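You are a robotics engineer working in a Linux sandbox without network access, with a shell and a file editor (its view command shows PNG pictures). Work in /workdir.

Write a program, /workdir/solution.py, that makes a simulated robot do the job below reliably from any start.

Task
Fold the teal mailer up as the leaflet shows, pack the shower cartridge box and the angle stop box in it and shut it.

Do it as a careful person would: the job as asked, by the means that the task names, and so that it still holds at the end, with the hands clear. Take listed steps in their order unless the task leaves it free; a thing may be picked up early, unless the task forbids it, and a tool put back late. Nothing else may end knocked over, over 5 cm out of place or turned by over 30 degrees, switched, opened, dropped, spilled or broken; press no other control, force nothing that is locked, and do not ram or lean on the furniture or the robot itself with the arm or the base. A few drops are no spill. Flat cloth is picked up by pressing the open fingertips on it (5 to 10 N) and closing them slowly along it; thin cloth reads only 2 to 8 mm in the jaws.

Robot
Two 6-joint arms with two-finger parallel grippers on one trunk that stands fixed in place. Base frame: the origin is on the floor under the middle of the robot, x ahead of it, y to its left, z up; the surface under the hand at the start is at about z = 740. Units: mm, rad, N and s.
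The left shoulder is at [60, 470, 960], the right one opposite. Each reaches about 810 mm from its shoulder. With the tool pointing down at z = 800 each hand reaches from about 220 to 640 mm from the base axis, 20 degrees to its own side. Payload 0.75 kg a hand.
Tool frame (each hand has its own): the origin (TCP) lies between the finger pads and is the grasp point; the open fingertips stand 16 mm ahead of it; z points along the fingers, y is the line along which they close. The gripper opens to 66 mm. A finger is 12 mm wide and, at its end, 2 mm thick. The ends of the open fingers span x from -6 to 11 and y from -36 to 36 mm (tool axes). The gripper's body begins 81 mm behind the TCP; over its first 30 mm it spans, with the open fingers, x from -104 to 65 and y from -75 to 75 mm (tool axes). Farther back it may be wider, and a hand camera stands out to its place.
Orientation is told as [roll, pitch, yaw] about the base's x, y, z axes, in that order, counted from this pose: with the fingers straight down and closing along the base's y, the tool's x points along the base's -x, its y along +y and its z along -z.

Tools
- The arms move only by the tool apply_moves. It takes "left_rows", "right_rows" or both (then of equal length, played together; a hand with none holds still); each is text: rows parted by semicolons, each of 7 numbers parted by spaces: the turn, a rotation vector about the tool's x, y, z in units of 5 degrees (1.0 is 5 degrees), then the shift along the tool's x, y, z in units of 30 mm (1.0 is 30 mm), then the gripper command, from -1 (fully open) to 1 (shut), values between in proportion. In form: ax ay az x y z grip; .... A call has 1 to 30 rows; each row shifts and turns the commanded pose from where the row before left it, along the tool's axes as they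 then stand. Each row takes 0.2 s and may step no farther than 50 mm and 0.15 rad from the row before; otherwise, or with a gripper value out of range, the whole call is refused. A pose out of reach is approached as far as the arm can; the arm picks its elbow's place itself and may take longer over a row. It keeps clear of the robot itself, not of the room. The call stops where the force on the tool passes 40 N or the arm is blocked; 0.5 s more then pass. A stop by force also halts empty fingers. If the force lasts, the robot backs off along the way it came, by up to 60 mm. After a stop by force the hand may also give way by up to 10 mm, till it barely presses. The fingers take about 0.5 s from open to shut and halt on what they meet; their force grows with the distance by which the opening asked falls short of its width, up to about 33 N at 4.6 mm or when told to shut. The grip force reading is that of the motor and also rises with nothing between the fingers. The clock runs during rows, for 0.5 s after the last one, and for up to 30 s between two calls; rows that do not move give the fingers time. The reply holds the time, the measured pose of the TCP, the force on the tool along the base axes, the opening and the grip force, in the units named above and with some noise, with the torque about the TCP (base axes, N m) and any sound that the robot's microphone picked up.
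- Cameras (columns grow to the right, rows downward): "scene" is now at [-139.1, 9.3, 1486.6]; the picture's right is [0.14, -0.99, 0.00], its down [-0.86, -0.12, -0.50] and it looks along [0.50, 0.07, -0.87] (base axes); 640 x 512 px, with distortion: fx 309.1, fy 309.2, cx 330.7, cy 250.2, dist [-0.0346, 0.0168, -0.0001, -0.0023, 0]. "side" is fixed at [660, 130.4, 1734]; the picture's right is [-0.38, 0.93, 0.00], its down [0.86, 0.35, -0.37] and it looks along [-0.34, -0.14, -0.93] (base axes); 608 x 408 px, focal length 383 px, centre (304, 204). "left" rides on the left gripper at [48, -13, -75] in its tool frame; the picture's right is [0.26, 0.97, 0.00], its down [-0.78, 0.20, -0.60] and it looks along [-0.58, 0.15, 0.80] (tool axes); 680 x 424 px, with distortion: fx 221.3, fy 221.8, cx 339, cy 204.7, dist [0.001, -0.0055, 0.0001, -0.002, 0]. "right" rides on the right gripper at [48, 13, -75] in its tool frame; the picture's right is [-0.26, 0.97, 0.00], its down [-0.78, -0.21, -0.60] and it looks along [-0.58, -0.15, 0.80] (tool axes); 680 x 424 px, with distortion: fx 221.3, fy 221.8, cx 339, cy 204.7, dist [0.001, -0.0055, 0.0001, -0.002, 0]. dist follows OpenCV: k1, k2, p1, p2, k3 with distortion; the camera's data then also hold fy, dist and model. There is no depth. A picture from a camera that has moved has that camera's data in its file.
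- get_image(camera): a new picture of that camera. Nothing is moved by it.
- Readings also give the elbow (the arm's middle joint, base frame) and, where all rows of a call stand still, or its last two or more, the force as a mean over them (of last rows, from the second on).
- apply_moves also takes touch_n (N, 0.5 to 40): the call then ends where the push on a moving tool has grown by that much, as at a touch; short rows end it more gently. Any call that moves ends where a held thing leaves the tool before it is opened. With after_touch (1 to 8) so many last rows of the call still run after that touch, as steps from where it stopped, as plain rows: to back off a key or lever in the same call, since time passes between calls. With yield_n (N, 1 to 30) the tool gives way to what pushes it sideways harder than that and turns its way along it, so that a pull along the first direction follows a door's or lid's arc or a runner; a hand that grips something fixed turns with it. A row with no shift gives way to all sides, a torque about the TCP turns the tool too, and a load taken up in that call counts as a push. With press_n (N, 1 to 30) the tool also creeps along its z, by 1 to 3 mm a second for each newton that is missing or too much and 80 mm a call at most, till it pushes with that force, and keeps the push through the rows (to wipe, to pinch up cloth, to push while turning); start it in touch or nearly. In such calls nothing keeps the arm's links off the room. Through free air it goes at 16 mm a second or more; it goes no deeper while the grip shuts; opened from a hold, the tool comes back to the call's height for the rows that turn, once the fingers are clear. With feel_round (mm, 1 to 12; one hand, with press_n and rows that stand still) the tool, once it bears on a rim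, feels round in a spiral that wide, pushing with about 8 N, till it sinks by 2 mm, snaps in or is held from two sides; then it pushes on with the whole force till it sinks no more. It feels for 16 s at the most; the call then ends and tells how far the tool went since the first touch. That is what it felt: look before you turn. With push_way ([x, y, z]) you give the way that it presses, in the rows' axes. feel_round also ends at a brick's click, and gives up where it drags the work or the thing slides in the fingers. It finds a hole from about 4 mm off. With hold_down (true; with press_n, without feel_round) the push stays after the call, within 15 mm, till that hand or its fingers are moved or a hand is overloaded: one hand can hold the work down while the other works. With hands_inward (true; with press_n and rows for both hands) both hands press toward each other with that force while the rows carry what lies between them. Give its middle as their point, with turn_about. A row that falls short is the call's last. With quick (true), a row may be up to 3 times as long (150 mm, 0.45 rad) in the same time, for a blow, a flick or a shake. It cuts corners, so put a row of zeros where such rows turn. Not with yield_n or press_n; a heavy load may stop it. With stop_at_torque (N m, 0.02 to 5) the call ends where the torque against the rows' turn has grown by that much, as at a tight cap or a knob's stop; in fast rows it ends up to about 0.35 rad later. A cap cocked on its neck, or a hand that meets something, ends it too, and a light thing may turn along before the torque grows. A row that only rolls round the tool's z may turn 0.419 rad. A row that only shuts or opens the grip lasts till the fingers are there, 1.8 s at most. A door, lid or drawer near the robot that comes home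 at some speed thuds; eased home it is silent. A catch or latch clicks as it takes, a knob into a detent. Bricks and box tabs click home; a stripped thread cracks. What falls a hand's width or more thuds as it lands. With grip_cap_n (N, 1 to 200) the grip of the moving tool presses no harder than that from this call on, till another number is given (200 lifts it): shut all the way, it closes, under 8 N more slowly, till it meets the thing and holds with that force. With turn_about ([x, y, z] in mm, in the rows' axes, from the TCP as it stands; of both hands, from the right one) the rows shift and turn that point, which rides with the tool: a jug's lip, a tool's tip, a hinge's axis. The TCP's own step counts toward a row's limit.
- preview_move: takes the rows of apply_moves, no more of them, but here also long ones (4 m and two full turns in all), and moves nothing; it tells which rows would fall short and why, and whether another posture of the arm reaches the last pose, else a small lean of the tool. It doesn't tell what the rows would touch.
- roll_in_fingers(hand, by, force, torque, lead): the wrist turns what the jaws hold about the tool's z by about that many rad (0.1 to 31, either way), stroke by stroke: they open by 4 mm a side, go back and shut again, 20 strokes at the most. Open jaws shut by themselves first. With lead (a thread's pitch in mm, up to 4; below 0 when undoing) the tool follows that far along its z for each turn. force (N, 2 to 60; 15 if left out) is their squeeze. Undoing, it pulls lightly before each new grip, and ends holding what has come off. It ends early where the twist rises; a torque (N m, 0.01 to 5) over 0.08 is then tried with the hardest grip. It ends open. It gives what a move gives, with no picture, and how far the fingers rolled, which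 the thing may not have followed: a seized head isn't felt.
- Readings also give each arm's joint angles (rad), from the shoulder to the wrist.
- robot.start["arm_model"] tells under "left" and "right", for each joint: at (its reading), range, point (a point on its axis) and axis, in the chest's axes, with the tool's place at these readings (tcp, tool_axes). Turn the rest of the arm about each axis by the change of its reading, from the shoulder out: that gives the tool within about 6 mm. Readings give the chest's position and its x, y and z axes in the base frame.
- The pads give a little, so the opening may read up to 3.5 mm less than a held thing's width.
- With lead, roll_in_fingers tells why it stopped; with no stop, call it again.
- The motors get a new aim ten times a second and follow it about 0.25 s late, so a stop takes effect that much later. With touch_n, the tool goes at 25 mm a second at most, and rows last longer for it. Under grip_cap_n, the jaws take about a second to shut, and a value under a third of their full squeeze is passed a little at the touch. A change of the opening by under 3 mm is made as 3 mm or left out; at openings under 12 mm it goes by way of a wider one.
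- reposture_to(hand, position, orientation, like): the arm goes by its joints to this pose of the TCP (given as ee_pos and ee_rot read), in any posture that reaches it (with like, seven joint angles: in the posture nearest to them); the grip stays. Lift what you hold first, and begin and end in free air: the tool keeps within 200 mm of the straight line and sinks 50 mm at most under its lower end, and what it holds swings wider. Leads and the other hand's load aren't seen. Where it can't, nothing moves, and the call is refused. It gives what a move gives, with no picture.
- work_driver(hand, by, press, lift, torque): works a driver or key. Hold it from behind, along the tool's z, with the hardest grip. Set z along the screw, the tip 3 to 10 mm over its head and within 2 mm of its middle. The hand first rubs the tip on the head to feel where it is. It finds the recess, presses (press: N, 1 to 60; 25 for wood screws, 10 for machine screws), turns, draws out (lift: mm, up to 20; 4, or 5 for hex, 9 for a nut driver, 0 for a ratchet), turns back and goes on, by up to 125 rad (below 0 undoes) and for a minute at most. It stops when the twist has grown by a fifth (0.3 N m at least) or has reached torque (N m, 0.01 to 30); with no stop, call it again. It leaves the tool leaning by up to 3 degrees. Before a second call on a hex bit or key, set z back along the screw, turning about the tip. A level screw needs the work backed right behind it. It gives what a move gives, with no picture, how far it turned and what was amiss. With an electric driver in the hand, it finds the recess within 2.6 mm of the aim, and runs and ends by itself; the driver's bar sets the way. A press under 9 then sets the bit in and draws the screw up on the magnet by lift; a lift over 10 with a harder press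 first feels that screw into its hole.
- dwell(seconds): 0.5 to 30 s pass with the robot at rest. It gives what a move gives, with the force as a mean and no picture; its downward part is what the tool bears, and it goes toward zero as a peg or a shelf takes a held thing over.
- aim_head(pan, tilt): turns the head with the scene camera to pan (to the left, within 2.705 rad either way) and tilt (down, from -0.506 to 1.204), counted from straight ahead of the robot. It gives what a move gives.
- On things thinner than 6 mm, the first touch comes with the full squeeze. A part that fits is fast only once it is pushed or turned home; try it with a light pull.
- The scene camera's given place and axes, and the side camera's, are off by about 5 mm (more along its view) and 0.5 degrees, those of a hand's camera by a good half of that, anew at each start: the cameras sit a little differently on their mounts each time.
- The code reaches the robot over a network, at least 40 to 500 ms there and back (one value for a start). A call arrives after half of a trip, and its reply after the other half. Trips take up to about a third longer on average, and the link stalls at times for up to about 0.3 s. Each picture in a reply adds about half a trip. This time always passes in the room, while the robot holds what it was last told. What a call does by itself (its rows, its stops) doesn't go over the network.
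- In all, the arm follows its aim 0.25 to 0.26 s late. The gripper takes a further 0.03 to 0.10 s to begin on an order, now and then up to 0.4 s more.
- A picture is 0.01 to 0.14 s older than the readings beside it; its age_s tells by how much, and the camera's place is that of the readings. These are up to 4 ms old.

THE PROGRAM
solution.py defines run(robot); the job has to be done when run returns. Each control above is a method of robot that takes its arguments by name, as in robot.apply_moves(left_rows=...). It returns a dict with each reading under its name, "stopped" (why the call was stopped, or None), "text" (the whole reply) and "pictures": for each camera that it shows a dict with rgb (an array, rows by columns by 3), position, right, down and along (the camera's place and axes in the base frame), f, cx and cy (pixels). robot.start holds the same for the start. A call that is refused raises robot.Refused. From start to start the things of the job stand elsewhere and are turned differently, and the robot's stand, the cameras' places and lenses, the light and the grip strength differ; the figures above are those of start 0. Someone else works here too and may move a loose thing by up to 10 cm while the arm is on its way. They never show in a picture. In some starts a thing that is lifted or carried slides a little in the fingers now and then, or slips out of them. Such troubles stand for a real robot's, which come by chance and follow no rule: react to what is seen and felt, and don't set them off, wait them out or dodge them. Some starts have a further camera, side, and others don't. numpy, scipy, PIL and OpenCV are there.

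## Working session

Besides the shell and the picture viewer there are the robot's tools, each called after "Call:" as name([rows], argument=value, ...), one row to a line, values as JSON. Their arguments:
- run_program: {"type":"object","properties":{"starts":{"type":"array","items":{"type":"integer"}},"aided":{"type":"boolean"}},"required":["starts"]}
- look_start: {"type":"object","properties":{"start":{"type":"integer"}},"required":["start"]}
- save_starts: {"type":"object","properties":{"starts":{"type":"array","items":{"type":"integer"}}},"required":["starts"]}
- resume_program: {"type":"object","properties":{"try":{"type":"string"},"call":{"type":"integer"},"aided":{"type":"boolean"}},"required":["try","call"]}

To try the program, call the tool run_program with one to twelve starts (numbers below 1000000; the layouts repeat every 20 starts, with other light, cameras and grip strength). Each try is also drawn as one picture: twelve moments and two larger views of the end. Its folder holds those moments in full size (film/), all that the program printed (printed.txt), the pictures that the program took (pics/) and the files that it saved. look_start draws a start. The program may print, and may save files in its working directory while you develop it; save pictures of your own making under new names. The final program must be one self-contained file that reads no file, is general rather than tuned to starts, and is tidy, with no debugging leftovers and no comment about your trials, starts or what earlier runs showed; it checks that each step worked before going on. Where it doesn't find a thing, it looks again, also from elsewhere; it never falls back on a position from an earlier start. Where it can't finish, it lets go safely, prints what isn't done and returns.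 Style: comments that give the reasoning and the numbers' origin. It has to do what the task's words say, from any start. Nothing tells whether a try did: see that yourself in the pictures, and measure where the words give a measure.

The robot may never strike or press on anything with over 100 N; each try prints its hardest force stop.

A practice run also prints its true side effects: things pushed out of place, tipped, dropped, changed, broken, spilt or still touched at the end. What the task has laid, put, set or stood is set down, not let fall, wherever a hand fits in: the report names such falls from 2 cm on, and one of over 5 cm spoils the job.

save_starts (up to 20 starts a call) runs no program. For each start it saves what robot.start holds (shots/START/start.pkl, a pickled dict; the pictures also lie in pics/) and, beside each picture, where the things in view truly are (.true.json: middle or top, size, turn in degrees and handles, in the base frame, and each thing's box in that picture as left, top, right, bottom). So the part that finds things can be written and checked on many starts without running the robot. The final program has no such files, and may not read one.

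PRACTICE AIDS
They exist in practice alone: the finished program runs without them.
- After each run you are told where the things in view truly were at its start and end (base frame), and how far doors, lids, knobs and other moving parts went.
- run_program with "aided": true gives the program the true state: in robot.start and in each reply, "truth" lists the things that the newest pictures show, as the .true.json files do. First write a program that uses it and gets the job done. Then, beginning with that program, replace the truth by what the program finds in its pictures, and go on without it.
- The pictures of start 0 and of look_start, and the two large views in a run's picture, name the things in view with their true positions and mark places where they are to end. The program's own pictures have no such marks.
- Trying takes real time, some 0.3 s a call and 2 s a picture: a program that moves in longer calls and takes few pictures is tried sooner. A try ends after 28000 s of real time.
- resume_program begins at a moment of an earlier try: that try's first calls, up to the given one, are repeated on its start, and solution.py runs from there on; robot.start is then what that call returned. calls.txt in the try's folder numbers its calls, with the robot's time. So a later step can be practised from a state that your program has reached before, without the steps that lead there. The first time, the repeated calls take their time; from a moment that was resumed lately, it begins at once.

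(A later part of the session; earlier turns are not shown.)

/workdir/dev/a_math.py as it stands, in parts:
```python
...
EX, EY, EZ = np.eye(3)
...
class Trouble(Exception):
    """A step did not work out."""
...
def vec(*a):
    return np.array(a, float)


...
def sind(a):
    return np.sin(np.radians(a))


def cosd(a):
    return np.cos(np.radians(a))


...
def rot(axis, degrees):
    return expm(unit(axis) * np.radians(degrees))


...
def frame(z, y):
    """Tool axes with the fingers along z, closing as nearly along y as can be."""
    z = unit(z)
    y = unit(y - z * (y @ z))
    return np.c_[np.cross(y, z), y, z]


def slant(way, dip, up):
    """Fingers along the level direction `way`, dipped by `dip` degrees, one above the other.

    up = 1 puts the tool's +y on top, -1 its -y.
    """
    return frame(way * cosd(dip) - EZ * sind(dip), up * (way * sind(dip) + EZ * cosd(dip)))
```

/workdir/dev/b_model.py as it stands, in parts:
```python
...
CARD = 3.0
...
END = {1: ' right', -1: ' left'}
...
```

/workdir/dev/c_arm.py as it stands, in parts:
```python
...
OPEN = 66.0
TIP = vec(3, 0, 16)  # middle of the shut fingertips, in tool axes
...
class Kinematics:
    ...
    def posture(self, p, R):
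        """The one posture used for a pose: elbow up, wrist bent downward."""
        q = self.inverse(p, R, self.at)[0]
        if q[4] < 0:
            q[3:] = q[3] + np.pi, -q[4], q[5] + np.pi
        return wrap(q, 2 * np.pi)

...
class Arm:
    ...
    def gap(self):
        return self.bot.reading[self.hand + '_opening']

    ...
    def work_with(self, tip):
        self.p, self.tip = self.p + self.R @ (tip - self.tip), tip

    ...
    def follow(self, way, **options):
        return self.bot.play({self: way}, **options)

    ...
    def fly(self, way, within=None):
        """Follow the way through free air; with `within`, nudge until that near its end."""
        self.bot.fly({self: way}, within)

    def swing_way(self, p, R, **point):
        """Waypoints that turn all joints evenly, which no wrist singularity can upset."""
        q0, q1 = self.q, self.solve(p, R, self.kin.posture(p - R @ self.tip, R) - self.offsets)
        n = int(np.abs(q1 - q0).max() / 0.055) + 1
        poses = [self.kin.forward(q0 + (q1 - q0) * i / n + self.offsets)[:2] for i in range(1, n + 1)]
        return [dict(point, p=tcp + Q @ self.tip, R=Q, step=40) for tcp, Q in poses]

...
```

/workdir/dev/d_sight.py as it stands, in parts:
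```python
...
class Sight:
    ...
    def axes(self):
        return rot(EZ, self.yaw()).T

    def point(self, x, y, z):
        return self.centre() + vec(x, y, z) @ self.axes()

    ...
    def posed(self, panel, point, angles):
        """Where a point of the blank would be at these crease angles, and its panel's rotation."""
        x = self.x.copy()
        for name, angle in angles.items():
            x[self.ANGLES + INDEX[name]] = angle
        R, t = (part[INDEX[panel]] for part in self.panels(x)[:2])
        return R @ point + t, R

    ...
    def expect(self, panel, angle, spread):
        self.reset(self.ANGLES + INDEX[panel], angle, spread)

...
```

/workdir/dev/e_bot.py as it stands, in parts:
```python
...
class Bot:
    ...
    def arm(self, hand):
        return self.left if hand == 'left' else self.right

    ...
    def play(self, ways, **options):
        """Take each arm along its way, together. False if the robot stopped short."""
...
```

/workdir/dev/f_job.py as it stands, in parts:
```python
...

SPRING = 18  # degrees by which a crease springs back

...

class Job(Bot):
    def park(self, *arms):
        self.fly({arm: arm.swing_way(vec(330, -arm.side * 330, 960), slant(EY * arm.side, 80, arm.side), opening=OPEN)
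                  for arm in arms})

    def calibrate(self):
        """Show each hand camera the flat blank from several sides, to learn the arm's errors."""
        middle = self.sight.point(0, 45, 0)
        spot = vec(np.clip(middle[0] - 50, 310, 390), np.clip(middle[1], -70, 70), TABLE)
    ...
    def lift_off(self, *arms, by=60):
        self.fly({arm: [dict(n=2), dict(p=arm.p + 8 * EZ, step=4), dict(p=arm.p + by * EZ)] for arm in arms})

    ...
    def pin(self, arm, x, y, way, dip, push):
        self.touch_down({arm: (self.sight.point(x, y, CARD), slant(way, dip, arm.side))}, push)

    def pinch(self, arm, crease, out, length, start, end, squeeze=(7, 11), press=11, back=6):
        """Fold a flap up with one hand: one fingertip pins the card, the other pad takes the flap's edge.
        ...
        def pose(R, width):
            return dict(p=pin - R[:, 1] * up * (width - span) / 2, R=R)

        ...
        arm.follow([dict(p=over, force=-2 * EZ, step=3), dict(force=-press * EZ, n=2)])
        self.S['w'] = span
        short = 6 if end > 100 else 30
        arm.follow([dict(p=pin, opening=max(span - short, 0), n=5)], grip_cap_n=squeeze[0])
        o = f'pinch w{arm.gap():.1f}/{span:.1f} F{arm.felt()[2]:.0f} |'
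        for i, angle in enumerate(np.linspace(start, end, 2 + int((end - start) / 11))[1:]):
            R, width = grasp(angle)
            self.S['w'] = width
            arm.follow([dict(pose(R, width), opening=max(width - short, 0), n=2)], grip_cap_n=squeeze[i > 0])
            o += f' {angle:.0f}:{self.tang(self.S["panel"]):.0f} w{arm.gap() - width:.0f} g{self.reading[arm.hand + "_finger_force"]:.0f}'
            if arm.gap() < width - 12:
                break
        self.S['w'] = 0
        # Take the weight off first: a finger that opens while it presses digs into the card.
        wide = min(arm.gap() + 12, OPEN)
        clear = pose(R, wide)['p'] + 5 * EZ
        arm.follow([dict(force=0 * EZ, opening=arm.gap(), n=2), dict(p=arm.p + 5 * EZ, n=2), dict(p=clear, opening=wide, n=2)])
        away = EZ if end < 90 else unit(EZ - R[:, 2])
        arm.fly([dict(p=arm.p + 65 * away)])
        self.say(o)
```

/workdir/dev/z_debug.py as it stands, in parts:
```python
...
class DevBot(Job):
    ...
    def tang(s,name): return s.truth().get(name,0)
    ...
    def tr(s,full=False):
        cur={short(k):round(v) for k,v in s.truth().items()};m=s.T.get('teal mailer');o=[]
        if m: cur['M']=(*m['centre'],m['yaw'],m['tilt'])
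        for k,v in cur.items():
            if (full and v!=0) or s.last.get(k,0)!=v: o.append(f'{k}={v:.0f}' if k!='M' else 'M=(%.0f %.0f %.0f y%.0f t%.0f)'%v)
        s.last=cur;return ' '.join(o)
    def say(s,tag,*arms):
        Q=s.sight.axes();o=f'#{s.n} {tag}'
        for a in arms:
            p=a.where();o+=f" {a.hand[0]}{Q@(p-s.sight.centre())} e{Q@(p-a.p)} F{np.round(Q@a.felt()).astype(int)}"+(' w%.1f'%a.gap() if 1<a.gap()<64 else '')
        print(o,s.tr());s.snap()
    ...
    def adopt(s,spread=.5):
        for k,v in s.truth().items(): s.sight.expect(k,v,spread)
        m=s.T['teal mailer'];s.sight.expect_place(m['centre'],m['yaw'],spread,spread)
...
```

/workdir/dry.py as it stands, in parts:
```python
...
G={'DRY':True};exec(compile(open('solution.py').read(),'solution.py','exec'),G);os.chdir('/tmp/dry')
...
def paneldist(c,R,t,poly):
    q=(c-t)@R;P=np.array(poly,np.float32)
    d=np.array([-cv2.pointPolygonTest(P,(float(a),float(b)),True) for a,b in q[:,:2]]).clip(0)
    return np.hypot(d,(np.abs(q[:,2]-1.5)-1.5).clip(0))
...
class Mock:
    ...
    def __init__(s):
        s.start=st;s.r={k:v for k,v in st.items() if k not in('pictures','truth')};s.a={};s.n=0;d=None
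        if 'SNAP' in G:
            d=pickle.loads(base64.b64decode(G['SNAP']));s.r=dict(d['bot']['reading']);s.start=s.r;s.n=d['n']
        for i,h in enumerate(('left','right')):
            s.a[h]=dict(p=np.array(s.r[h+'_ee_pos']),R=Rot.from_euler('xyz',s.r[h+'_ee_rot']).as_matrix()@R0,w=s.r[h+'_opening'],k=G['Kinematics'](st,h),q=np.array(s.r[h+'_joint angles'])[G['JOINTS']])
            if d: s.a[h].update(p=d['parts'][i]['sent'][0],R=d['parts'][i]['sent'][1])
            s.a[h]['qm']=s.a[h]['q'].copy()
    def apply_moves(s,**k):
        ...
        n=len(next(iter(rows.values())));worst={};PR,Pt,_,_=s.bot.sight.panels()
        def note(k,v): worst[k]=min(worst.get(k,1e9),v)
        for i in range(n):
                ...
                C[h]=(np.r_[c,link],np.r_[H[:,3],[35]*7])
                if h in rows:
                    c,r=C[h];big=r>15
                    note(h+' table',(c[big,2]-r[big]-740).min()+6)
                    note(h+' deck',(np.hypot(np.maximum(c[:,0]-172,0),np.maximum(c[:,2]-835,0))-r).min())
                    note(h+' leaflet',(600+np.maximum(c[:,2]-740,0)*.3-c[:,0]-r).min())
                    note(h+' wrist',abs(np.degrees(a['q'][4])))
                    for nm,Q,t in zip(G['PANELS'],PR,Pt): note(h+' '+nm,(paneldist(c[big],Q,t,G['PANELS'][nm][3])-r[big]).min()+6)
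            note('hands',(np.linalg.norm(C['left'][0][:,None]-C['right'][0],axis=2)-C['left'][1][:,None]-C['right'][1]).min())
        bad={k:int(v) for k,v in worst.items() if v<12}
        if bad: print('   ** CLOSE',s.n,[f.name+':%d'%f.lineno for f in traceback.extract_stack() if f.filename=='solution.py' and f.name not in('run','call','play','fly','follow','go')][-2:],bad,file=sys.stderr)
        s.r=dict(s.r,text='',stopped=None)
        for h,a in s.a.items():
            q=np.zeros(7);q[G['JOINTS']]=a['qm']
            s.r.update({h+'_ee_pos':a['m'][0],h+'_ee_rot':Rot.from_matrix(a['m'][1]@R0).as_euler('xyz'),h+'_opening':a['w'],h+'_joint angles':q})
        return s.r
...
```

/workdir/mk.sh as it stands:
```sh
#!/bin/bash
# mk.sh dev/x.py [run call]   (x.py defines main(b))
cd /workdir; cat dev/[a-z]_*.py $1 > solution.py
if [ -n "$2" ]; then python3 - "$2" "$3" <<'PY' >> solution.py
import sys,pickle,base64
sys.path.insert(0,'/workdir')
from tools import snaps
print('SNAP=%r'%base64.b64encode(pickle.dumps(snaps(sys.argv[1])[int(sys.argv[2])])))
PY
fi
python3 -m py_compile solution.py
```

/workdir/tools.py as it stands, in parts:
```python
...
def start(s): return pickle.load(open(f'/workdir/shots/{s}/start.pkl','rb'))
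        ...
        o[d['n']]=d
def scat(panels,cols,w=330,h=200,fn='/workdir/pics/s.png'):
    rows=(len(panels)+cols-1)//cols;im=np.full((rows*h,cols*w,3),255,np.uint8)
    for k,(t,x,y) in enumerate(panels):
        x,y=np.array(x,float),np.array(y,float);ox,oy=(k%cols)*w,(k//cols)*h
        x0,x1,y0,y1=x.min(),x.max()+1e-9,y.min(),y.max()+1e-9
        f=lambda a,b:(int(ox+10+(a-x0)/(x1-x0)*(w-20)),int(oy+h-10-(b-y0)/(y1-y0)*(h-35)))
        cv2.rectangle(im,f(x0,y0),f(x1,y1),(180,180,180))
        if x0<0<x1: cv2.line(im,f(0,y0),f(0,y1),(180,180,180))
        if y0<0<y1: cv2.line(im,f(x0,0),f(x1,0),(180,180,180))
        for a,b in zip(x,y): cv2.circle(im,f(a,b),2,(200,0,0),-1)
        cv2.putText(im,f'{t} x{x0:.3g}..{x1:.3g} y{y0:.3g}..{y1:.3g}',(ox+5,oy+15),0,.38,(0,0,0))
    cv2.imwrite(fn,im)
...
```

Call:
resume_program(try="029_start5", call=131, aided=true)

```text
start 5: the program ran to its end; ended at 322 s after 45 calls; force stops 2, the hardest at 40 N; side effects: return box is still touched; return box front is still touched; picture: runs/030_start5/film.png
truly, at the start (base frame, mm): teal mailer middle [402.0, -22.0, 741.0], turned -88.0 degrees; shower cartridge box middle [488.0, 238.0, 757.0], turned -36.0 degrees; teal mailer inside top [406.0, -22.0, 743.0], turned -88.0 degrees; angle stop box middle [405.0, -358.0, 756.0], turned 173.0 degrees; teal mailer right inner wall middle [407.0, -198.0, 741.0], turned to 0.0 degrees (shut 90.0, open 0.0); teal mailer left front ear middle [323.0, 88.0, 741.0], turned to -0.0 degrees (shut 90.0, open 0.0); teal mailer right wall top middle [406.0, -170.0, 741.0], turned to -0.0 degrees (shut 90.0, open 0.0); teal mailer right outer wall middle [405.0, -141.0, 741.0], turned to -0.0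 degrees (shut 90.0, open 0.0); teal mailer right front ear middle [330.0, -137.0, 741.0], turned to -0.0 degrees (shut 90.0, open 0.0); teal mailer left wall top middle [398.0, 126.0, 741.0], turned to -0.0 degrees (shut 90.0, open 0.0); teal mailer left inner wall middle [397.0, 154.0, 741.0], turned to 0.0 degrees (shut 90.0, open 0.0); teal mailer left outer wall middle [398.0, 97.0, 741.0], turned to -0.0 degrees (shut 90.0, open 0.0); teal mailer right back ear middle [481.0, -132.0, 741.0], turned to 0.0 degrees (shut 90.0, open 0.0); teal mailer front wall middle [325.0, -24.0, 741.0], turned to 0.0 degrees (shut 90.0, open 0.0); teal mailer left back ear middle [474.0, 92.0, 741.0], turned to 0.0 degrees (shut 90.0, open 0.0); teal mailer right lid wing middle [558.0, -118.0, 741.0], turned to 0.0 degrees (shut 90.0, open 0.0)
truly, at the end (base frame, mm): teal mailer middle [418.0, -8.0, 741.0], turned -85.0 degrees; shower cartridge box middle [488.0, 238.0, 757.0], turned -36.0 degrees; teal mailer inside top [422.0, -8.0, 743.0], turned -85.0 degrees; angle stop box middle [405.0, -358.0, 756.0], turned 173.0 degrees; teal mailer right front ear middle [381.0, -123.0, 765.0], turned to -0.0 degrees (shut 90.0, open 0.0); teal mailer right outer wall middle [427.0, -127.0, 742.0], turned to 0.3 degrees (shut 90.0, open 0.0); teal mailer front wall middle [372.0, -12.0, 766.0], turned to 103.1 degrees (shut 90.0, open 0.0); teal mailer right wall top middle [430.0, -155.0, 742.0], turned to 0.1 degrees (shut 90.0, open 0.0); teal mailer right inner wall middle [432.0, -183.0, 742.0], turned to -0.0 degrees (shut 90.0, open 0.0); teal mailer right back ear middle [502.0, -114.0, 742.0], turned to 0.3 degrees (shut 90.0, open 0.0); teal mailer back wall middle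 [495.0, -2.0, 742.0], turned to 0.0 degrees (shut 90.0, open 0.0); teal mailer left front ear middle [363.0, 100.0, 765.0], turned to -0.0 degrees (shut 90.0, open 0.0); teal mailer left outer wall middle [409.0, 111.0, 742.0], turned to 0.1 degrees (shut 90.0, open 0.0); teal mailer right lid wing middle [579.0, -96.0, 742.0], turned to 0.9 degrees (shut 90.0, open 0.0); teal mailer lid middle [570.0, 4.0, 742.0], turned to -0.0 degrees (shut 90.0, open 0.0); teal mailer left back ear middle [485.0, 110.0, 742.0], turned to 0.6 degrees (shut 90.0, open 0.0)
truly, parts that move: teal mailer right inner wall turns from 90 (shut) to 0 (open) degrees: 0 at the start, 0 to 0 on the way, -0 at the end; teal mailer left front ear turns from 90 (shut) to 0 (open) degrees: -0 at the start, -0 to -0 on the way, -0 at the end; teal mailer right wall top turns from 90 (shut) to 0 (open) degrees: -0 at the start, -0 to 0.2 on the way, 0.1 at the end; teal mailer right outer wall turns from 90 (shut) to 0 (open) degrees: -0 at the start, -0 to 1.3 on the way, 0.3 at the end; teal mailer right front ear turns from 90 (shut) to 0 (open) degrees: -0 at the start, -0 to -0 on the way, -0 at the end; teal mailer left wall top turns from 90 (shut) to 0 (open) degrees: -0 at the start, -0 to 0.3 on the way, 0.2 at the end; teal mailer left inner wall turns from 90 (shut) to 0 (open) degrees: 0 at the start, 0 to 0 on the way, -0 at the end; teal mailer left outer wall turns from 90 (shut) to 0 (open) degrees: -0 at the start, -0 to 0.2 on the way, 0.1 at the end
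#138 pinch w39.0/46.8 F15 | 40:58 w-15 g6 front=31 M=(377 -14 742 y-89 t0)
!! 144 apply_moves stopped in row 2 (right hand): the held thing left the tool; the commanded pose is now the measured one 
!! 145 apply_moves stopped in row 2 (right hand): the held thing left the tool; the commanded pose is now the measured one 
!! 148 apply_moves stopped in row 2 (right hand): the held thing left the tool; the commanded pose is now the measured one 
#151 pinch w42.6/45.6 F19 | 42:47 w-5 g4 53:57 w-6 g6 64:59 w-6 g3 75:68 w-6 g4 86:81 w-5 g5 97:98 w-6 g3 108:107 w-3 g14 front=74 back=2 lid=2 M=(393 -8 795 y-87 t15)
!! 161 apply_moves stopped in row 2 (right hand): the force on the tool passed its limit at 40 N (the readings are from after the stop); the commanded pose is now the measured one 
!! 164 apply_moves stopped in row 2 (right hand): the force on the tool passed its limit at 40 N (the readings are from after the stop); the commanded pose is now the measured one 
#165 pinch w23.0/14.7 F33 | 83:44 w3 g13 92:51 w5 g19 102:53 w13 g2 111:68 w9 g20 120:73 w14 g20 front=56 bel=1 back=0 lid=0 M=(422 -8 742 y-86 t0)
TROUBLE the right hand cannot reach [384. -87. 740.]
END 176 front=103 bel=1 wr=1 M=(418 -8 741 y-85 t0)
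```

```bash
cd /workdir
python3 - <<'E'
s=open('dev/f_job.py').read()
i=s.index('SPRING = 18');j=s.index('class Job')
s=s[:i]+'''def spring(angle):
    """Degrees by which a crease springs back from this bend: all of the first 18, and up to 34."""
    return min(angle, 34 - 16 * np.exp((18 - angle) / 42))


def strain(angle, rest):
    """A crease's moment at this angle, in N mm for each mm of its length."""
    return min(angle - rest, spring(angle)) * 1.1 / 18 * 1.0


def overbend(rest):
    """The bend from which a crease springs back to `rest`."""
    angle = rest + 30
    for _ in range(6):
        angle = rest + spring(angle)
    return angle


'''+s[j:]
s+='''
    def sweep(self, arm, holder, way):
        """Play a way with forces, the holder bracing against their level part."""
        down = holder.force[2] * EZ
        self.play({arm: [dict(point, n=1, step=50) for point in way],
                   holder: [dict(force=down - 0.4 * point['force'] * vec(1, 1, 0)) for point in way]})

    def push_front(self, arm, holder, top):
        sight, side = self.sight, arm.side
        X, Y, _ = sight.axes()
        rest = sight.angle('front')
        self.pin(holder, -side * 50, 15, side * X, 55, 12)

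        def touch(angle, clear=0):
            edge, Q = sight.posed('front', vec(side * 45, -102, -clear), {'front': angle})
            slope = max(angle, 84)
            force = Q[:, 2] * max(strain(angle, rest), 0) * 180 / 45 + Q[:, 1] * 3 * (angle < 55 and not clear)
            return dict(p=edge - 12 * (EZ * sind(slope) - Y * cosd(slope)), force=force)

        R = slant(-side * X, 75, side) @ rot(EZ, 90 * side)
        arm.work_with(TIP - EY * 25 * np.sign(R[:, 1] @ Y))
        first = touch(rest)['p'] - 8 * Y
        arm.fly(arm.swing_way(first + 60 * EZ, R, opening=50))
        arm.fly([dict(p=first)], within=2)
        for part in np.array_split(np.linspace(rest, top, 21), 3):
            self.sweep(arm, holder, [touch(angle) for angle in part])
            self.say('push %.0f' % part[-1], arm, holder)
        rest = top - spring(top)
        self.sweep(arm, holder, [touch(angle) for angle in np.linspace(top, rest - 12, 6)])
        self.lift_off(arm, holder, by=70)
        self.say('front')
'''
open('dev/f_job.py','w').write(s)
E
cat > dev/x15.py <<'E'
def main(b):
    S=b.sight;L,R=b.arms
    b.S['verbose']=0
    b.adopt()
    b.push_front(R,L,124)
E
./mk.sh dev/x15.py 029 94 && python3 dry.py 5 -v
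```

```text
#101 push 58 r[ 45.  -77.9  31.8] e[ 0. -0. -0.] F[-1  1 -2] w50.0 l[-50.  15.   3.] e[-0. -0.  0.] F[0 1 0] 
#102 push 91 r[ 45.  -52.2  40. ] e[ 0. -0. -0.] F[-1  1 -2] w50.0 l[-50.  15.   3.] e[-0. -0.  0.] F[0 1 0] 
#103 push 124 r[ 45.  -31.2  34.3] e[ 0. -0.  0.] F[-1  1 -2] w50.0 l[-50.  15.   3.] e[-0. -0.  0.] F[0 1 0] 
#105 front 
END 105 front=30 M=(354 -13 742 y-91 t0)
dry ok []
```

```bash
cd /workdir; python3 - <<'E'
s=open('dev/f_job.py').read()
i=s.index('    def push_front(self')
s=s[:i]+'''    def hold_front(self, arm, x, lean=25):
        """Grip the upright front wall by its faces; returns the grip's place and axes."""
        sight = self.sight
        p, Q = sight.posed('front', vec(x, -80, CARD / 2), {})
        down = rot(Q[:, 2], -lean * arm.side) @ Q[:, 1]
        R = min((frame(down, Q[:, 2] * s) for s in (1, -1)), key=lambda R: abs(arm.kin.posture(p, R)[5]))
        arm.work_with(TIP)
        arm.fly(arm.swing_way(p - 55 * down, R, opening=30))
        arm.fly([dict(p=p)], within=2)
        arm.follow([dict(opening=0, n=4)], grip_cap_n=200)
        return p, R

    def start_back(self, arm, holder, top=60):
        """The back wall has no free edge, so it is pinned flat and the floor is swung up from it."""
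        sight, side = self.sight, arm.side
        X, Y, _ = sight.axes()
        self.pin(holder, -side * 35, 62, rot(EZ, -30 * side) @ X * side, 50, 12)
        p, R = self.hold_front(arm, side * 40)
        crease = sight.point(0, 51.5, CARD / 2)

        def swung(angle):
            Q = rot(X, -angle)
            return dict(p=crease + Q @ (p - crease), R=rot(X, -0.8 * angle) @ R,
                        force=Q @ EZ * strain(angle, 0) * 180 / 103)

        arm.follow([swung(angle) for angle in np.linspace(0, top, 13)[1:]])
        self.say('swung', arm, holder)
        rest = top - spring(top)
        arm.follow([dict(swung(angle), force=0 * EZ) for angle in np.linspace(top, rest, 6)[1:]])
        holder.fly([dict(n=2), dict(p=holder.p + 8 * EZ, step=4), dict(p=holder.p + 110 * EZ - side * 110 * X)])
        arm.fly([dict(swung(angle), force=0 * EZ) for angle in np.linspace(rest, 0, 6)[1:]])
        arm.fly([dict(opening=30, n=3), dict(p=p - 60 * R[:, 2])])
        sight.expect('back', rest, 5)
        self.say('back started')

    def push_back(self, arm, holder, top):
        """Push the lid from behind, at a wing's root, until the back wall is bent to `top`."""
        sight, side = self.sight, arm.side
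        X, Y, _ = sight.axes()
        rest, wing = sight.angle('back'), 'wing' + END[side]
        low = top < 95
        self.pin(holder, *((-side * 30, 15, side * X, 45, 12) if low else (-side * 70, -15, side * X, 39, 15)))

        def touch(angle, clear=0):
            moment = max(strain(angle, rest), 0) * 180
            p, Q = sight.posed(wing, vec(side * 94, 152, -clear),
                               {'back': angle, 'lid': sight.angle('lid') + moment * 0.049, wing: sight.angle(wing) + moment * 0.022})
            return dict(p=p, force=Q[:, 2] * moment / 100 + Q[:, 1] * -2 * (moment > 100))

        def flank(angle):
            """While the lid is low, the finger's flank meets the wing's edge before its tip does the face."""
            return np.interp(angle, (25, 70), (22, 0))

        arm.work_with(TIP + EX * -6)
        first = touch(rest, flank(rest) + 12)['p']
        R = slant(rot(EZ, 20 * side) @ X * -side, 39, side)
        arm.fly(arm.swing_way(first + side * 70 * X + 60 * EZ, R, opening=0))
        arm.fly([dict(p=first + side * 60 * X), dict(p=first)], within=3)
        for part in np.array_split(np.linspace(rest, top, 18), 3):
            self.sweep(arm, holder, [touch(angle, flank(angle)) for angle in part])
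            self.say('push %.0f' % part[-1], arm, holder)
        rest = top - spring(top)
        self.sweep(arm, holder, [touch(angle, flank(angle)) for angle in np.linspace(top, rest - 12, 7)])
        self.fly({arm: [dict(p=arm.p + side * 70 * X)],
                  holder: [dict(n=2), dict(p=holder.p + 8 * EZ, step=4), dict(p=holder.p + 70 * EZ - side * 100 * X)]})
        sight.expect('back', rest, 5)
        self.say('back')
'''
i=s.index("        self.S['w'] = 0\n");j=s.index('    def sweep')
s=s[:i]+'''        self.S['w'] = 0
        # Take the weight off first: a finger that opens while it presses digs into the card.
        wide = min(arm.gap() + 12, OPEN)
        if end > 100:
            # An upright wall would jam between tilted fingers as it springs back.
            R, wide = rot(axis, end - spring(end) - 90) @ slant(-out, 90, up), 26
            arm.follow([dict(pose(R, CARD), n=4)])
        clear = pose(R, wide)['p'] + 5 * EZ
        arm.follow([dict(force=0 * EZ, opening=arm.gap(), n=2), dict(p=arm.p + 5 * EZ, n=2), dict(p=clear, opening=wide, n=2)])
        arm.fly([dict(p=arm.p + 65 * EZ)])
        self.say(o)

'''+s[j:]
s=s.replace("arm.follow([dict(pose(R, width), opening=max(width - short, 0), n=2)], grip_cap_n=squeeze[i > 0])","arm.follow([dict(pose(R, width), opening=(width - short) * (width - short > 12), n=2)], grip_cap_n=squeeze[i > 0])")
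open('dev/f_job.py','w').write(s)
E
cat > dev/x15.py <<'E'
def main(b):
    S=b.sight;L,R=b.arms
    b.S['verbose']=0;b.S['panel']='front'
    D='DRY' in globals()
    def sync(**want):
        if D:
            for k,v in want.items(): S.expect(k,v,1)
            return
        b.call('get_image',camera='scene');b.adopt();print(b.tr())
        if b.T['teal mailer']['tilt']>3 or any(abs(b.tang(k)-v)>14 for k,v in want.items()): raise Trouble('off %s'%want)
    b.adopt();X,Y,Z=S.axes()
    b.pinch(R,S.point(60,-51.5,0),-Y,50.5,b.tang('front'),119,(10,16),back=4)
    sync(front=86)
    b.start_back(R,L);sync(back=29)
    b.push_back(R,L,85);sync(back=54)
    b.push_back(R,L,114);sync(back=82)
E
./mk.sh dev/x15.py 029 94 && python3 dry.py 5 -v
```

```text
#110 pinch w46.0/46.0 F-2 | 40:30 w0 g0 50:30 w0 g0 60:30 w0 g0 70:30 w0 g0 80:30 w0 g0 89:30 w0 g0 99:30 w0 g0 109:30 w0 g0 119:30 w0 g0 
TROUBLE the right hand cannot reach [322. -52. 812.]
END 116 front=30 M=(354 -13 742 y-91 t0)
dry ok []
```

```bash
cd /workdir; sed -i 's/rot(Q\[:, 2\], -lean \* arm.side)/rot(Q[:, 2], lean * arm.side)/' dev/f_job.py; ./mk.sh dev/x15.py 029 94 && python3 dry.py 5 -v
```

```text
#110 pinch w46.0/46.0 F-2 | 40:30 w0 g0 50:30 w0 g0 60:30 w0 g0 70:30 w0 g0 80:30 w0 g0 89:30 w0 g0 99:30 w0 g0 109:30 w0 g0 119:30 w0 g0 
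#117 swung r[ 40.   23.6 106.6] e[ 0. -0.  0.] F[-1  1 -2] l[-35.  62.   3.] e[-0. -0. -0.] F[0 1 0] 
#121 back started 
#127 push 45 r[ 94.9 126.3  70.8] e[ 0. -0.  0.] F[-1  1 -2] l[-30.  15.   3.] e[-0. -0. -0.] F[0 1 0] 
#128 push 65 r[94.4 83.1 96.3] e[ 0. -0.  0.] F[-1  1 -2] l[-30.  15.   3.] e[-0. -0. -0.] F[0 1 0] 
#129 push 85 r[ 94.1  45.9 100.8] e[ 0. -0.  0.] F[-1  1 -2] l[-30.  15.   3.] e[-0. -0. -0.] F[0 1 0] 
#131 back 
#137 push 72 r[94.1 75.7 98.7] e[ 0. -0.  0.] F[-1  1 -2] l[-70. -15.   3.] e[-0. -0. -0.] F[0 1 0] 
#138 push 93 r[94.1 32.2 99. ] e[ 0. -0.  0.] F[-1  1 -2] l[-70. -15.   3.] e[-0. -0. -0.] F[0 1 0] 
#139 push 114 r[94.1 -2.2 85.1] e[ 0. -0.  0.] F[-1  1 -2] l[-70. -15.   3.] e[-0. -0. -0.] F[0 1 0] 
#141 back 
END 141 front=30 M=(354 -13 742 y-91 t0)
dry ok []   ** CLOSE 125 ['main:969', 'push_back:874'] {'right leaflet': 10}
   ** CLOSE 126 ['main:969', 'push_back:875'] {'right leaflet': -8}
   ** CLOSE 127 ['push_back:877', 'sweep:815'] {'right leaflet': 0}
```

```bash
cd /workdir; python3 - <<'E'
s=open('dev/f_job.py').read()
s=s.replace("R = slant(rot(EZ, 20 * side) @ X * -side, 39, side)","R = slant(rot(EZ, (0 if low else 20) * side) @ X * -side, 39, side)")
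open('dev/f_job.py','w').write(s)
s=open('dry.py').read()
s=s.replace("""            note('hands',""","""                    if flying:
                        for nm,Q,t in zip(G['PANELS'],PR,Pt): note(h+' finger in flight '+nm,(paneldist(c[~big],Q,t,G['PANELS'][nm][3])-r[~big]).min()+13)
            note('hands',""")
s=s.replace("        def note(k,v)","        flying=any(f.name=='fly' for f in traceback.extract_stack()) and not s.bot.S.get('held')\n        def note(k,v)")
open('dry.py','w').write(s)
E
./mk.sh dev/x15.py 029 94 && python3 dry.py 5
```

```text
dry ok ['END 141 front=30 M=(354 -13 742 y-91 t0)']   ** CLOSE 119 ['main:968', 'start_back:847'] {'left finger in flight back': 11}
   ** CLOSE 120 ['main:968', 'start_back:848'] {'right finger in flight front': 10}
   ** CLOSE 126 ['main:969', 'push_back:875'] {'right finger in flight wing right': 2}
   ** CLOSE 136 ['main:970', 'push_back:875'] {'right finger in flight wing right': 4}
   ** CLOSE 141 ['main:970', 'push_back:881'] {'left finger in flight floor': 10}
```

```bash
cd /workdir; sed -i 's/flank(rest) + 12)/flank(rest) + 25)/; s/np.linspace(top, rest - 12, 7)/np.linspace(top, rest - 15, 7)/' dev/f_job.py; ./mk.sh dev/x15.py 029 94 && python3 dry.py 5
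```

```text
dry ok ['END 141 front=30 M=(354 -13 742 y-91 t0)']   ** CLOSE 119 ['main:968', 'start_back:847'] {'left finger in flight back': 11}
   ** CLOSE 120 ['main:968', 'start_back:848'] {'right finger in flight front': 10}
   ** CLOSE 126 ['main:969', 'push_back:875'] {'right leaflet': 11, 'right finger in flight wing right': 9}
   ** CLOSE 141 ['main:970', 'push_back:881'] {'left finger in flight floor': 10}
```

Call:
resume_program(try="029_start5", call=94, aided=true)

```text
start 5: the program ran to its end; ended at 223 s after 19 calls; force stops 0; side effects: none; picture: runs/031_start5/film.png
truly, at the start (base frame, mm): teal mailer middle [402.0, -22.0, 741.0], turned -88.0 degrees; shower cartridge box middle [488.0, 238.0, 757.0], turned -36.0 degrees; teal mailer inside top [406.0, -22.0, 743.0], turned -88.0 degrees; angle stop box middle [405.0, -358.0, 756.0], turned 173.0 degrees; teal mailer right inner wall middle [407.0, -198.0, 741.0], turned to 0.0 degrees (shut 90.0, open 0.0); teal mailer left front ear middle [323.0, 88.0, 741.0], turned to -0.0 degrees (shut 90.0, open 0.0); teal mailer right wall top middle [406.0, -170.0, 741.0], turned to -0.0 degrees (shut 90.0, open 0.0); teal mailer right outer wall middle [405.0, -141.0, 741.0], turned to -0.0 degrees (shut 90.0, open 0.0); teal mailer right front ear middle [330.0, -137.0, 741.0], turned to -0.0 degrees (shut 90.0, open 0.0); teal mailer left wall top middle [398.0, 126.0, 741.0], turned to -0.0 degrees (shut 90.0, open 0.0); teal mailer left inner wall middle [397.0, 154.0, 741.0], turned to 0.0 degrees (shut 90.0, open 0.0); teal mailer left outer wall middle [398.0, 97.0, 741.0], turned to -0.0 degrees (shut 90.0, open 0.0); teal mailer right back ear middle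 [481.0, -132.0, 741.0], turned to 0.0 degrees (shut 90.0, open 0.0); teal mailer front wall middle [325.0, -24.0, 741.0], turned to 0.0 degrees (shut 90.0, open 0.0); teal mailer left back ear middle [474.0, 92.0, 741.0], turned to 0.0 degrees (shut 90.0, open 0.0); teal mailer right lid wing middle [558.0, -118.0, 741.0], turned to 0.0 degrees (shut 90.0, open 0.0)
truly, at the end (base frame, mm): teal mailer middle [365.0, -8.0, 742.0], turned -90.0 degrees; shower cartridge box middle [488.0, 238.0, 757.0], turned -36.0 degrees; teal mailer inside top [369.0, -8.0, 743.0], turned -90.0 degrees; angle stop box middle [405.0, -358.0, 756.0], turned 173.0 degrees; teal mailer right front ear middle [302.0, -120.0, 763.0], turned to 0.0 degrees (shut 90.0, open 0.0); teal mailer front wall middle [301.0, -8.0, 764.0], turned to 60.9 degrees (shut 90.0, open 0.0); teal mailer right outer wall middle [365.0, -127.0, 742.0], turned to 0.5 degrees (shut 90.0, open 0.0); teal mailer right wall top middle [365.0, -156.0, 742.0], turned to -0.0 degrees (shut 90.0, open 0.0); teal mailer right inner wall middle [365.0, -184.0, 742.0], turned to -0.0 degrees (shut 90.0, open 0.0); teal mailer right back ear middle [441.0, -120.0, 742.0], turned to 1.3 degrees (shut 90.0, open 0.0); teal mailer back wall middle [442.0, -8.0, 741.0], turned to 0.3 degrees (shut 90.0, open 0.0); teal mailer left front ear middle [301.0, 104.0, 763.0], turned to -0.0 degrees (shut 90.0, open 0.0); teal mailer left outer wall middle [365.0, 111.0, 742.0], turned to 0.1 degrees (shut 90.0, open 0.0); teal mailer left wall top middle [365.0, 140.0, 742.0], turned to -0.0 degrees (shut 90.0, open 0.0); teal mailer left back ear middle [440.0, 104.0, 742.0], turned to 0.1 degrees (shut 90.0, open 0.0);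 teal mailer right lid wing middle [518.0, -108.0, 742.0], turned to 1.3 degrees (shut 90.0, open 0.0)
truly, parts that move: teal mailer right inner wall turns from 90 (shut) to 0 (open) degrees: 0 at the start, 0 to 0 on the way, -0 at the end; teal mailer left front ear turns from 90 (shut) to 0 (open) degrees: -0 at the start, -0 to -0 on the way, -0 at the end; teal mailer right wall top turns from 90 (shut) to 0 (open) degrees: -0 at the start, -0 to -0 on the way, -0 at the end; teal mailer right outer wall turns from 90 (shut) to 0 (open) degrees: -0 at the start, -0 to 1 on the way, 0.5 at the end; teal mailer right front ear turns from 90 (shut) to 0 (open) degrees: -0 at the start, -0 to -0 on the way, 0 at the end; teal mailer left wall top turns from 90 (shut) to 0 (open) degrees: -0 at the start, -0 to -0 on the way, -0 at the end; teal mailer left inner wall turns from 90 (shut) to 0 (open) degrees: 0 at the start, 0 to 0 on the way, -0 at the end; teal mailer left outer wall turns from 90 (shut) to 0 (open) degrees: -0 at the start, -0 to 0.1 on the way, 0.1 at the end
!! 107 apply_moves stopped in row 2 (right hand): the held thing left the tool; the commanded pose is now the measured one 
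#112 pinch w44.8/46.0 F16 | 40:44 w-3 g8 50:48 w-4 g9 60:53 w-0 g15 70:56 w4 g14 80:60 w9 g14 89:85 w1 g4 99:104 w-7 g1 109:109 w-9 g16 119:112 w-2 g15 ber=1 front=61 wr=1 lid=2 M=(365 -8 742 y-90 t0)

TROUBLE off {'front': 86}
END 113 ber=1 front=61 wr=1 lid=2 M=(365 -8 742 y-90 t0)
```

```bash
cd /workdir
python3 - <<'E'
s=open('dev/f_job.py').read()
i=s.index('def spring(');j=s.index('class Job')
s=s[:i]+'''def spring(angle):
    """Degrees by which a crease springs back from this bend."""
    return min(angle, 10.6 + 0.36 * angle)


def strain(angle, rest):
    """A crease's moment at this angle, in N mm for each mm of its length."""
    return min(angle - rest, spring(angle)) * 1.1 / 18


def overbend(rest):
    """The bend from which a crease springs back to `rest`."""
    return 16.6 + rest / 0.64


'''+s[j:]
s+='''
    def push_front(self, arm, holder, top, hold=0):
        sight, side = self.sight, arm.side
        X, Y, _ = sight.axes()
        rest = sight.angle('front')
        self.pin(holder, -side * 50, 20, side * X, 45, 13)

        def touch(angle):
            p, Q = sight.posed('front', vec(side * 35, -94, -np.interp(angle, (55, 73), (3, 0))), {'front': angle})
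            steep = np.interp(angle, (125, 160), (0.45, 0.2))
            return dict(p=p, force=(Q[:, 2] + steep * Q[:, 1]) * max(strain(angle, rest), 0) * 180 / 42)

        R = frame(-EZ, Y * side)
        R = min((R, R @ rot(EZ, 180)), key=lambda R: R[:, 0] @ X * side)
        arm.work_with(TIP + EY * 2 * np.sign(R[:, 1] @ Y))
        first = touch(rest)['p'] - 9 * Y
        arm.fly(arm.swing_way(first + 60 * EZ, R, opening=0))
        arm.fly([dict(p=first)], within=2)
        for part in np.array_split(np.linspace(rest, top, 24), 4):
            self.sweep(arm, holder, [touch(angle) for angle in part])
            self.say('push %.0f' % part[-1], arm, holder)
        if hold:
            self.call('dwell', seconds=hold)
            self.say('held', arm)
        rest = top - spring(top)
        self.sweep(arm, holder, [touch(angle) for angle in np.linspace(top, rest - 12, 9)])
        self.lift_off(arm, holder, by=70)
        self.say('front')
'''
open('dev/f_job.py','w').write(s)
E
cat > dev/x16.py <<'E'
def main(b):
    S=b.sight;L,R=b.arms
    b.S['verbose']=0
    for top,hold in ((112,28),(150,0),(150,20)):
        b.adopt();b.push_front(R,L,top,hold)
        b.call('dwell',seconds=5);b.call('get_image',camera='scene');print(b.tr())
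        if b.T['teal mailer']['tilt']>3: break
E
./mk.sh dev/x16.py 031 113 && python3 dry.py 5
```

```text
dry ok ['END 155 ber=1 front=61 wr=1 lid=2 M=(365 -8 742 y-90 t0)']   ** CLOSE 126 ['push_front:908', 'lift_off:717'] {'left finger in flight floor': 11, 'right finger in flight front': 10}
   ** CLOSE 139 ['push_front:908', 'lift_off:717'] {'left finger in flight floor': 11}
   ** CLOSE 153 ['push_front:908', 'lift_off:717'] {'left finger in flight floor': 11}
```

Call:
resume_program(try="031_start5", call=113, aided=true)

```text
start 5: the program ran to its end; ended at 371 s after 46 calls; force stops 0; side effects: none; picture: runs/032_start5/film.png
truly, at the start (base frame, mm): teal mailer middle [402.0, -22.0, 741.0], turned -88.0 degrees; shower cartridge box middle [488.0, 238.0, 757.0], turned -36.0 degrees; teal mailer inside top [406.0, -22.0, 743.0], turned -88.0 degrees; angle stop box middle [405.0, -358.0, 756.0], turned 173.0 degrees; teal mailer right inner wall middle [407.0, -198.0, 741.0], turned to 0.0 degrees (shut 90.0, open 0.0); teal mailer left front ear middle [323.0, 88.0, 741.0], turned to -0.0 degrees (shut 90.0, open 0.0); teal mailer right wall top middle [406.0, -170.0, 741.0], turned to -0.0 degrees (shut 90.0, open 0.0); teal mailer right outer wall middle [405.0, -141.0, 741.0], turned to -0.0 degrees (shut 90.0, open 0.0); teal mailer right front ear middle [330.0, -137.0, 741.0], turned to -0.0 degrees (shut 90.0, open 0.0); teal mailer left wall top middle [398.0, 126.0, 741.0], turned to -0.0 degrees (shut 90.0, open 0.0); teal mailer left inner wall middle [397.0, 154.0, 741.0], turned to 0.0 degrees (shut 90.0, open 0.0); teal mailer left outer wall middle [398.0, 97.0, 741.0], turned to -0.0 degrees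 (shut 90.0, open 0.0); teal mailer right back ear middle [481.0, -132.0, 741.0], turned to 0.0 degrees (shut 90.0, open 0.0); teal mailer front wall middle [325.0, -24.0, 741.0], turned to 0.0 degrees (shut 90.0, open 0.0); teal mailer left back ear middle [474.0, 92.0, 741.0], turned to 0.0 degrees (shut 90.0, open 0.0); teal mailer right lid wing middle [558.0, -118.0, 741.0], turned to 0.0 degrees (shut 90.0, open 0.0)
truly, at the end (base frame, mm): teal mailer middle [368.0, -10.0, 742.0], turned -90.0 degrees; shower cartridge box middle [488.0, 238.0, 757.0], turned -36.0 degrees; teal mailer inside top [372.0, -10.0, 743.0], turned -90.0 degrees; angle stop box middle [405.0, -358.0, 756.0], turned 173.0 degrees; teal mailer left outer wall middle [367.0, 109.0, 742.0], turned to 0.1 degrees (shut 90.0, open 0.0); teal mailer left back ear middle [442.0, 102.0, 742.0], turned to 0.1 degrees (shut 90.0, open 0.0); teal mailer left front ear middle [303.0, 95.0, 767.0], turned to -44.6 degrees (shut 90.0, open 0.0); teal mailer front wall middle [319.0, -11.0, 767.0], turned to 96.3 degrees (shut 90.0, open 0.0); teal mailer back wall middle [445.0, -10.0, 741.0], turned to -0.0 degrees (shut 90.0, open 0.0); teal mailer left wall top middle [367.0, 137.0, 742.0], turned to -0.0 degrees (shut 90.0, open 0.0); teal mailer right front ear middle [304.0, -117.0, 767.0], turned to -44.6 degrees (shut 90.0, open 0.0); teal mailer left inner wall middle [366.0, 165.0, 742.0], turned to -0.0 degrees (shut 90.0, open 0.0); teal mailer left lid wing middle [520.0, 91.0, 742.0], turned to 0.0 degrees (shut 90.0, open 0.0); teal mailer right outer wall middle [369.0, -129.0, 742.0], turned to 0.1 degrees (shut 90.0, open 0.0); teal mailer lid middle [520.0, -9.0, 742.0],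 turned to 0.4 degrees (shut 90.0, open 0.0); teal mailer right wall top middle [369.0, -158.0, 742.0], turned to -0.0 degrees (shut 90.0, open 0.0)
truly, parts that move: teal mailer right inner wall turns from 90 (shut) to 0 (open) degrees: 0 at the start, 0 to 0 on the way, -0 at the end; teal mailer left front ear turns from 90 (shut) to 0 (open) degrees: -0 at the start, -77.6 to -0 on the way, -44.6 at the end; teal mailer right wall top turns from 90 (shut) to 0 (open) degrees: -0 at the start, -0 to -0 on the way, -0 at the end; teal mailer right outer wall turns from 90 (shut) to 0 (open) degrees: -0 at the start, -0 to 1 on the way, 0.1 at the end; teal mailer right front ear turns from 90 (shut) to 0 (open) degrees: -0 at the start, -77.6 to -0 on the way, -44.6 at the end; teal mailer left wall top turns from 90 (shut) to 0 (open) degrees: -0 at the start, -0 to -0 on the way, -0 at the end; teal mailer left inner wall turns from 90 (shut) to 0 (open) degrees: 0 at the start, 0 to 0 on the way, -0 at the end; teal mailer left outer wall turns from 90 (shut) to 0 (open) degrees: -0 at the start, -0 to 0.1 on the way, 0.1 at the end
#122 push 72 r[ 34.4 -64.9  41.9] e[-0.6  1.3  0.5] F[ 2 -4  2] l[-49.7  19.5   1.6] e[ 0.3 -0.5 -1.4] F[-1  1 19] front=77 lid=0 M=(365 -8 741 y-90 t0)
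#123 push 85 r[ 36.2 -47.7  44.4] e[1.2 8.7 0.7] F[ 3 -5  2] l[-49.6  19.4   1.6] e[ 0.4 -0.6 -1.4] F[ 0  2 17] front=97
#124 push 99 r[ 40.8 -34.3  41.6] e[ 5.8 12.3 -2.1] F[ 2 -7  2] l[-49.6  19.4   1.7] e[ 0.4 -0.6 -1.3] F[ 2  5 16] front=112
#125 push 112 r[ 45.2 -22.1  34.3] e[10.2 14.9 -7.1] F[ 3 -6  4] l[-49.8  19.4   1.6] e[ 0.2 -0.6 -1.4] F[ 0  7 16] front=132
#126 held r[ 45.8 -19.8  32.8] e[10.8 17.2 -8.7] F[ 0 -5  2] fel=-1 fer=-1 front=135
#128 front front=80 M=(366 -9 742 y-90 t0)

#136 push 95 r[ 36.3 -45.   43.6] e[ 1.3  4.  -0.4] F[ 4 -5  1] l[-51.   20.8   1.6] e[-1.   0.8 -1.4] F[-1  2 16] front=100 M=(366 -9 741 y-90 t0)
#137 push 114 r[ 40.1 -27.9  35.5] e[ 5.1  8.  -5.5] F[ 4 -6  4] l[-51.   20.8   1.5] e[-1.   0.8 -1.5] F[ 0  5 17] front=124
#138 push 132 r[ 43.  -19.9  27.2] e[ 8.   4.4 -7. ] F[ 4 -7 11] l[-51.1  20.8   1.7] e[-1.1  0.8 -1.3] F[ 2  3 15] fel=-9 fer=-9 front=140
#139 push 150 r[ 43.3 -15.1  20.8] e[ 8.3  0.3 -3.3] F[ 9 -8 21] l[-51.1  21.    1.4] e[-1.1  1.  -1.6] F[-2  0 17] fel=-42 fer=-42 front=151
#141 front fel=-33 fer=-33 front=87 M=(367 -10 741 y-90 t0)

#151 push 101 r[ 37.7 -40.5  42.1] e[ 2.7  4.4 -1.4] F[ 4 -4  1] l[-51.8  19.4   1.7] e[-1.8 -0.6 -1.3] F[-2  4 18] front=105
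#152 push 117 r[ 41.8 -25.4  34.4] e[ 6.8  8.  -5.6] F[ 5 -5  3] l[-51.8  19.4   1.8] e[-1.8 -0.6 -1.2] F[-2  1 18] front=128
#153 push 134 r[ 44.7 -16.6  24.3] e[ 9.7  6.7 -9. ] F[ 3 -6  6] l[-51.8  19.4   1.7] e[-1.8 -0.6 -1.3] F[-3  1 19] fel=-34 fer=-34 front=146
#154 push 150 r[ 44.4 -11.7  15.9] e[ 9.4  3.8 -8.2] F[ 6 -6 15] l[-51.8  19.4   1.6] e[-1.8 -0.6 -1.4] F[-2  3 19] fel=-74 fer=-74 front=160
#155 held r[ 44.3 -11.2  15.4] e[ 9.3  4.3 -8.7] F[ 5 -6 16] fel=-78 fer=-78 front=161
#157 front fel=-45 fer=-45 front=96 M=(368 -10 742 y-90 t0)

END 159 fel=-45 fer=-45 ber=1 front=96 wr=1 M=(368 -10 742 y-90 t0)
```

```bash
cd /workdir
python3 - <<'E'
from tools import *
ims=[]
for s in range(20):
    c=start(s)['pictures']['scene']
    im=top(c,z=741,x=(520,760),y=(-300,300),s=2.0)
    cv2.line(im,(0,80),(300,80),(255,0,0),1);cv2.putText(im,str(s),(3,12),0,.45,(255,255,0))
    ims.append(im)
im=np.vstack([np.hstack(ims[i:i+4]) for i in range(0,20,4)])
cv2.imwrite('pics/s.png',im[...,::-1])
E
```

```text
(no output)
```

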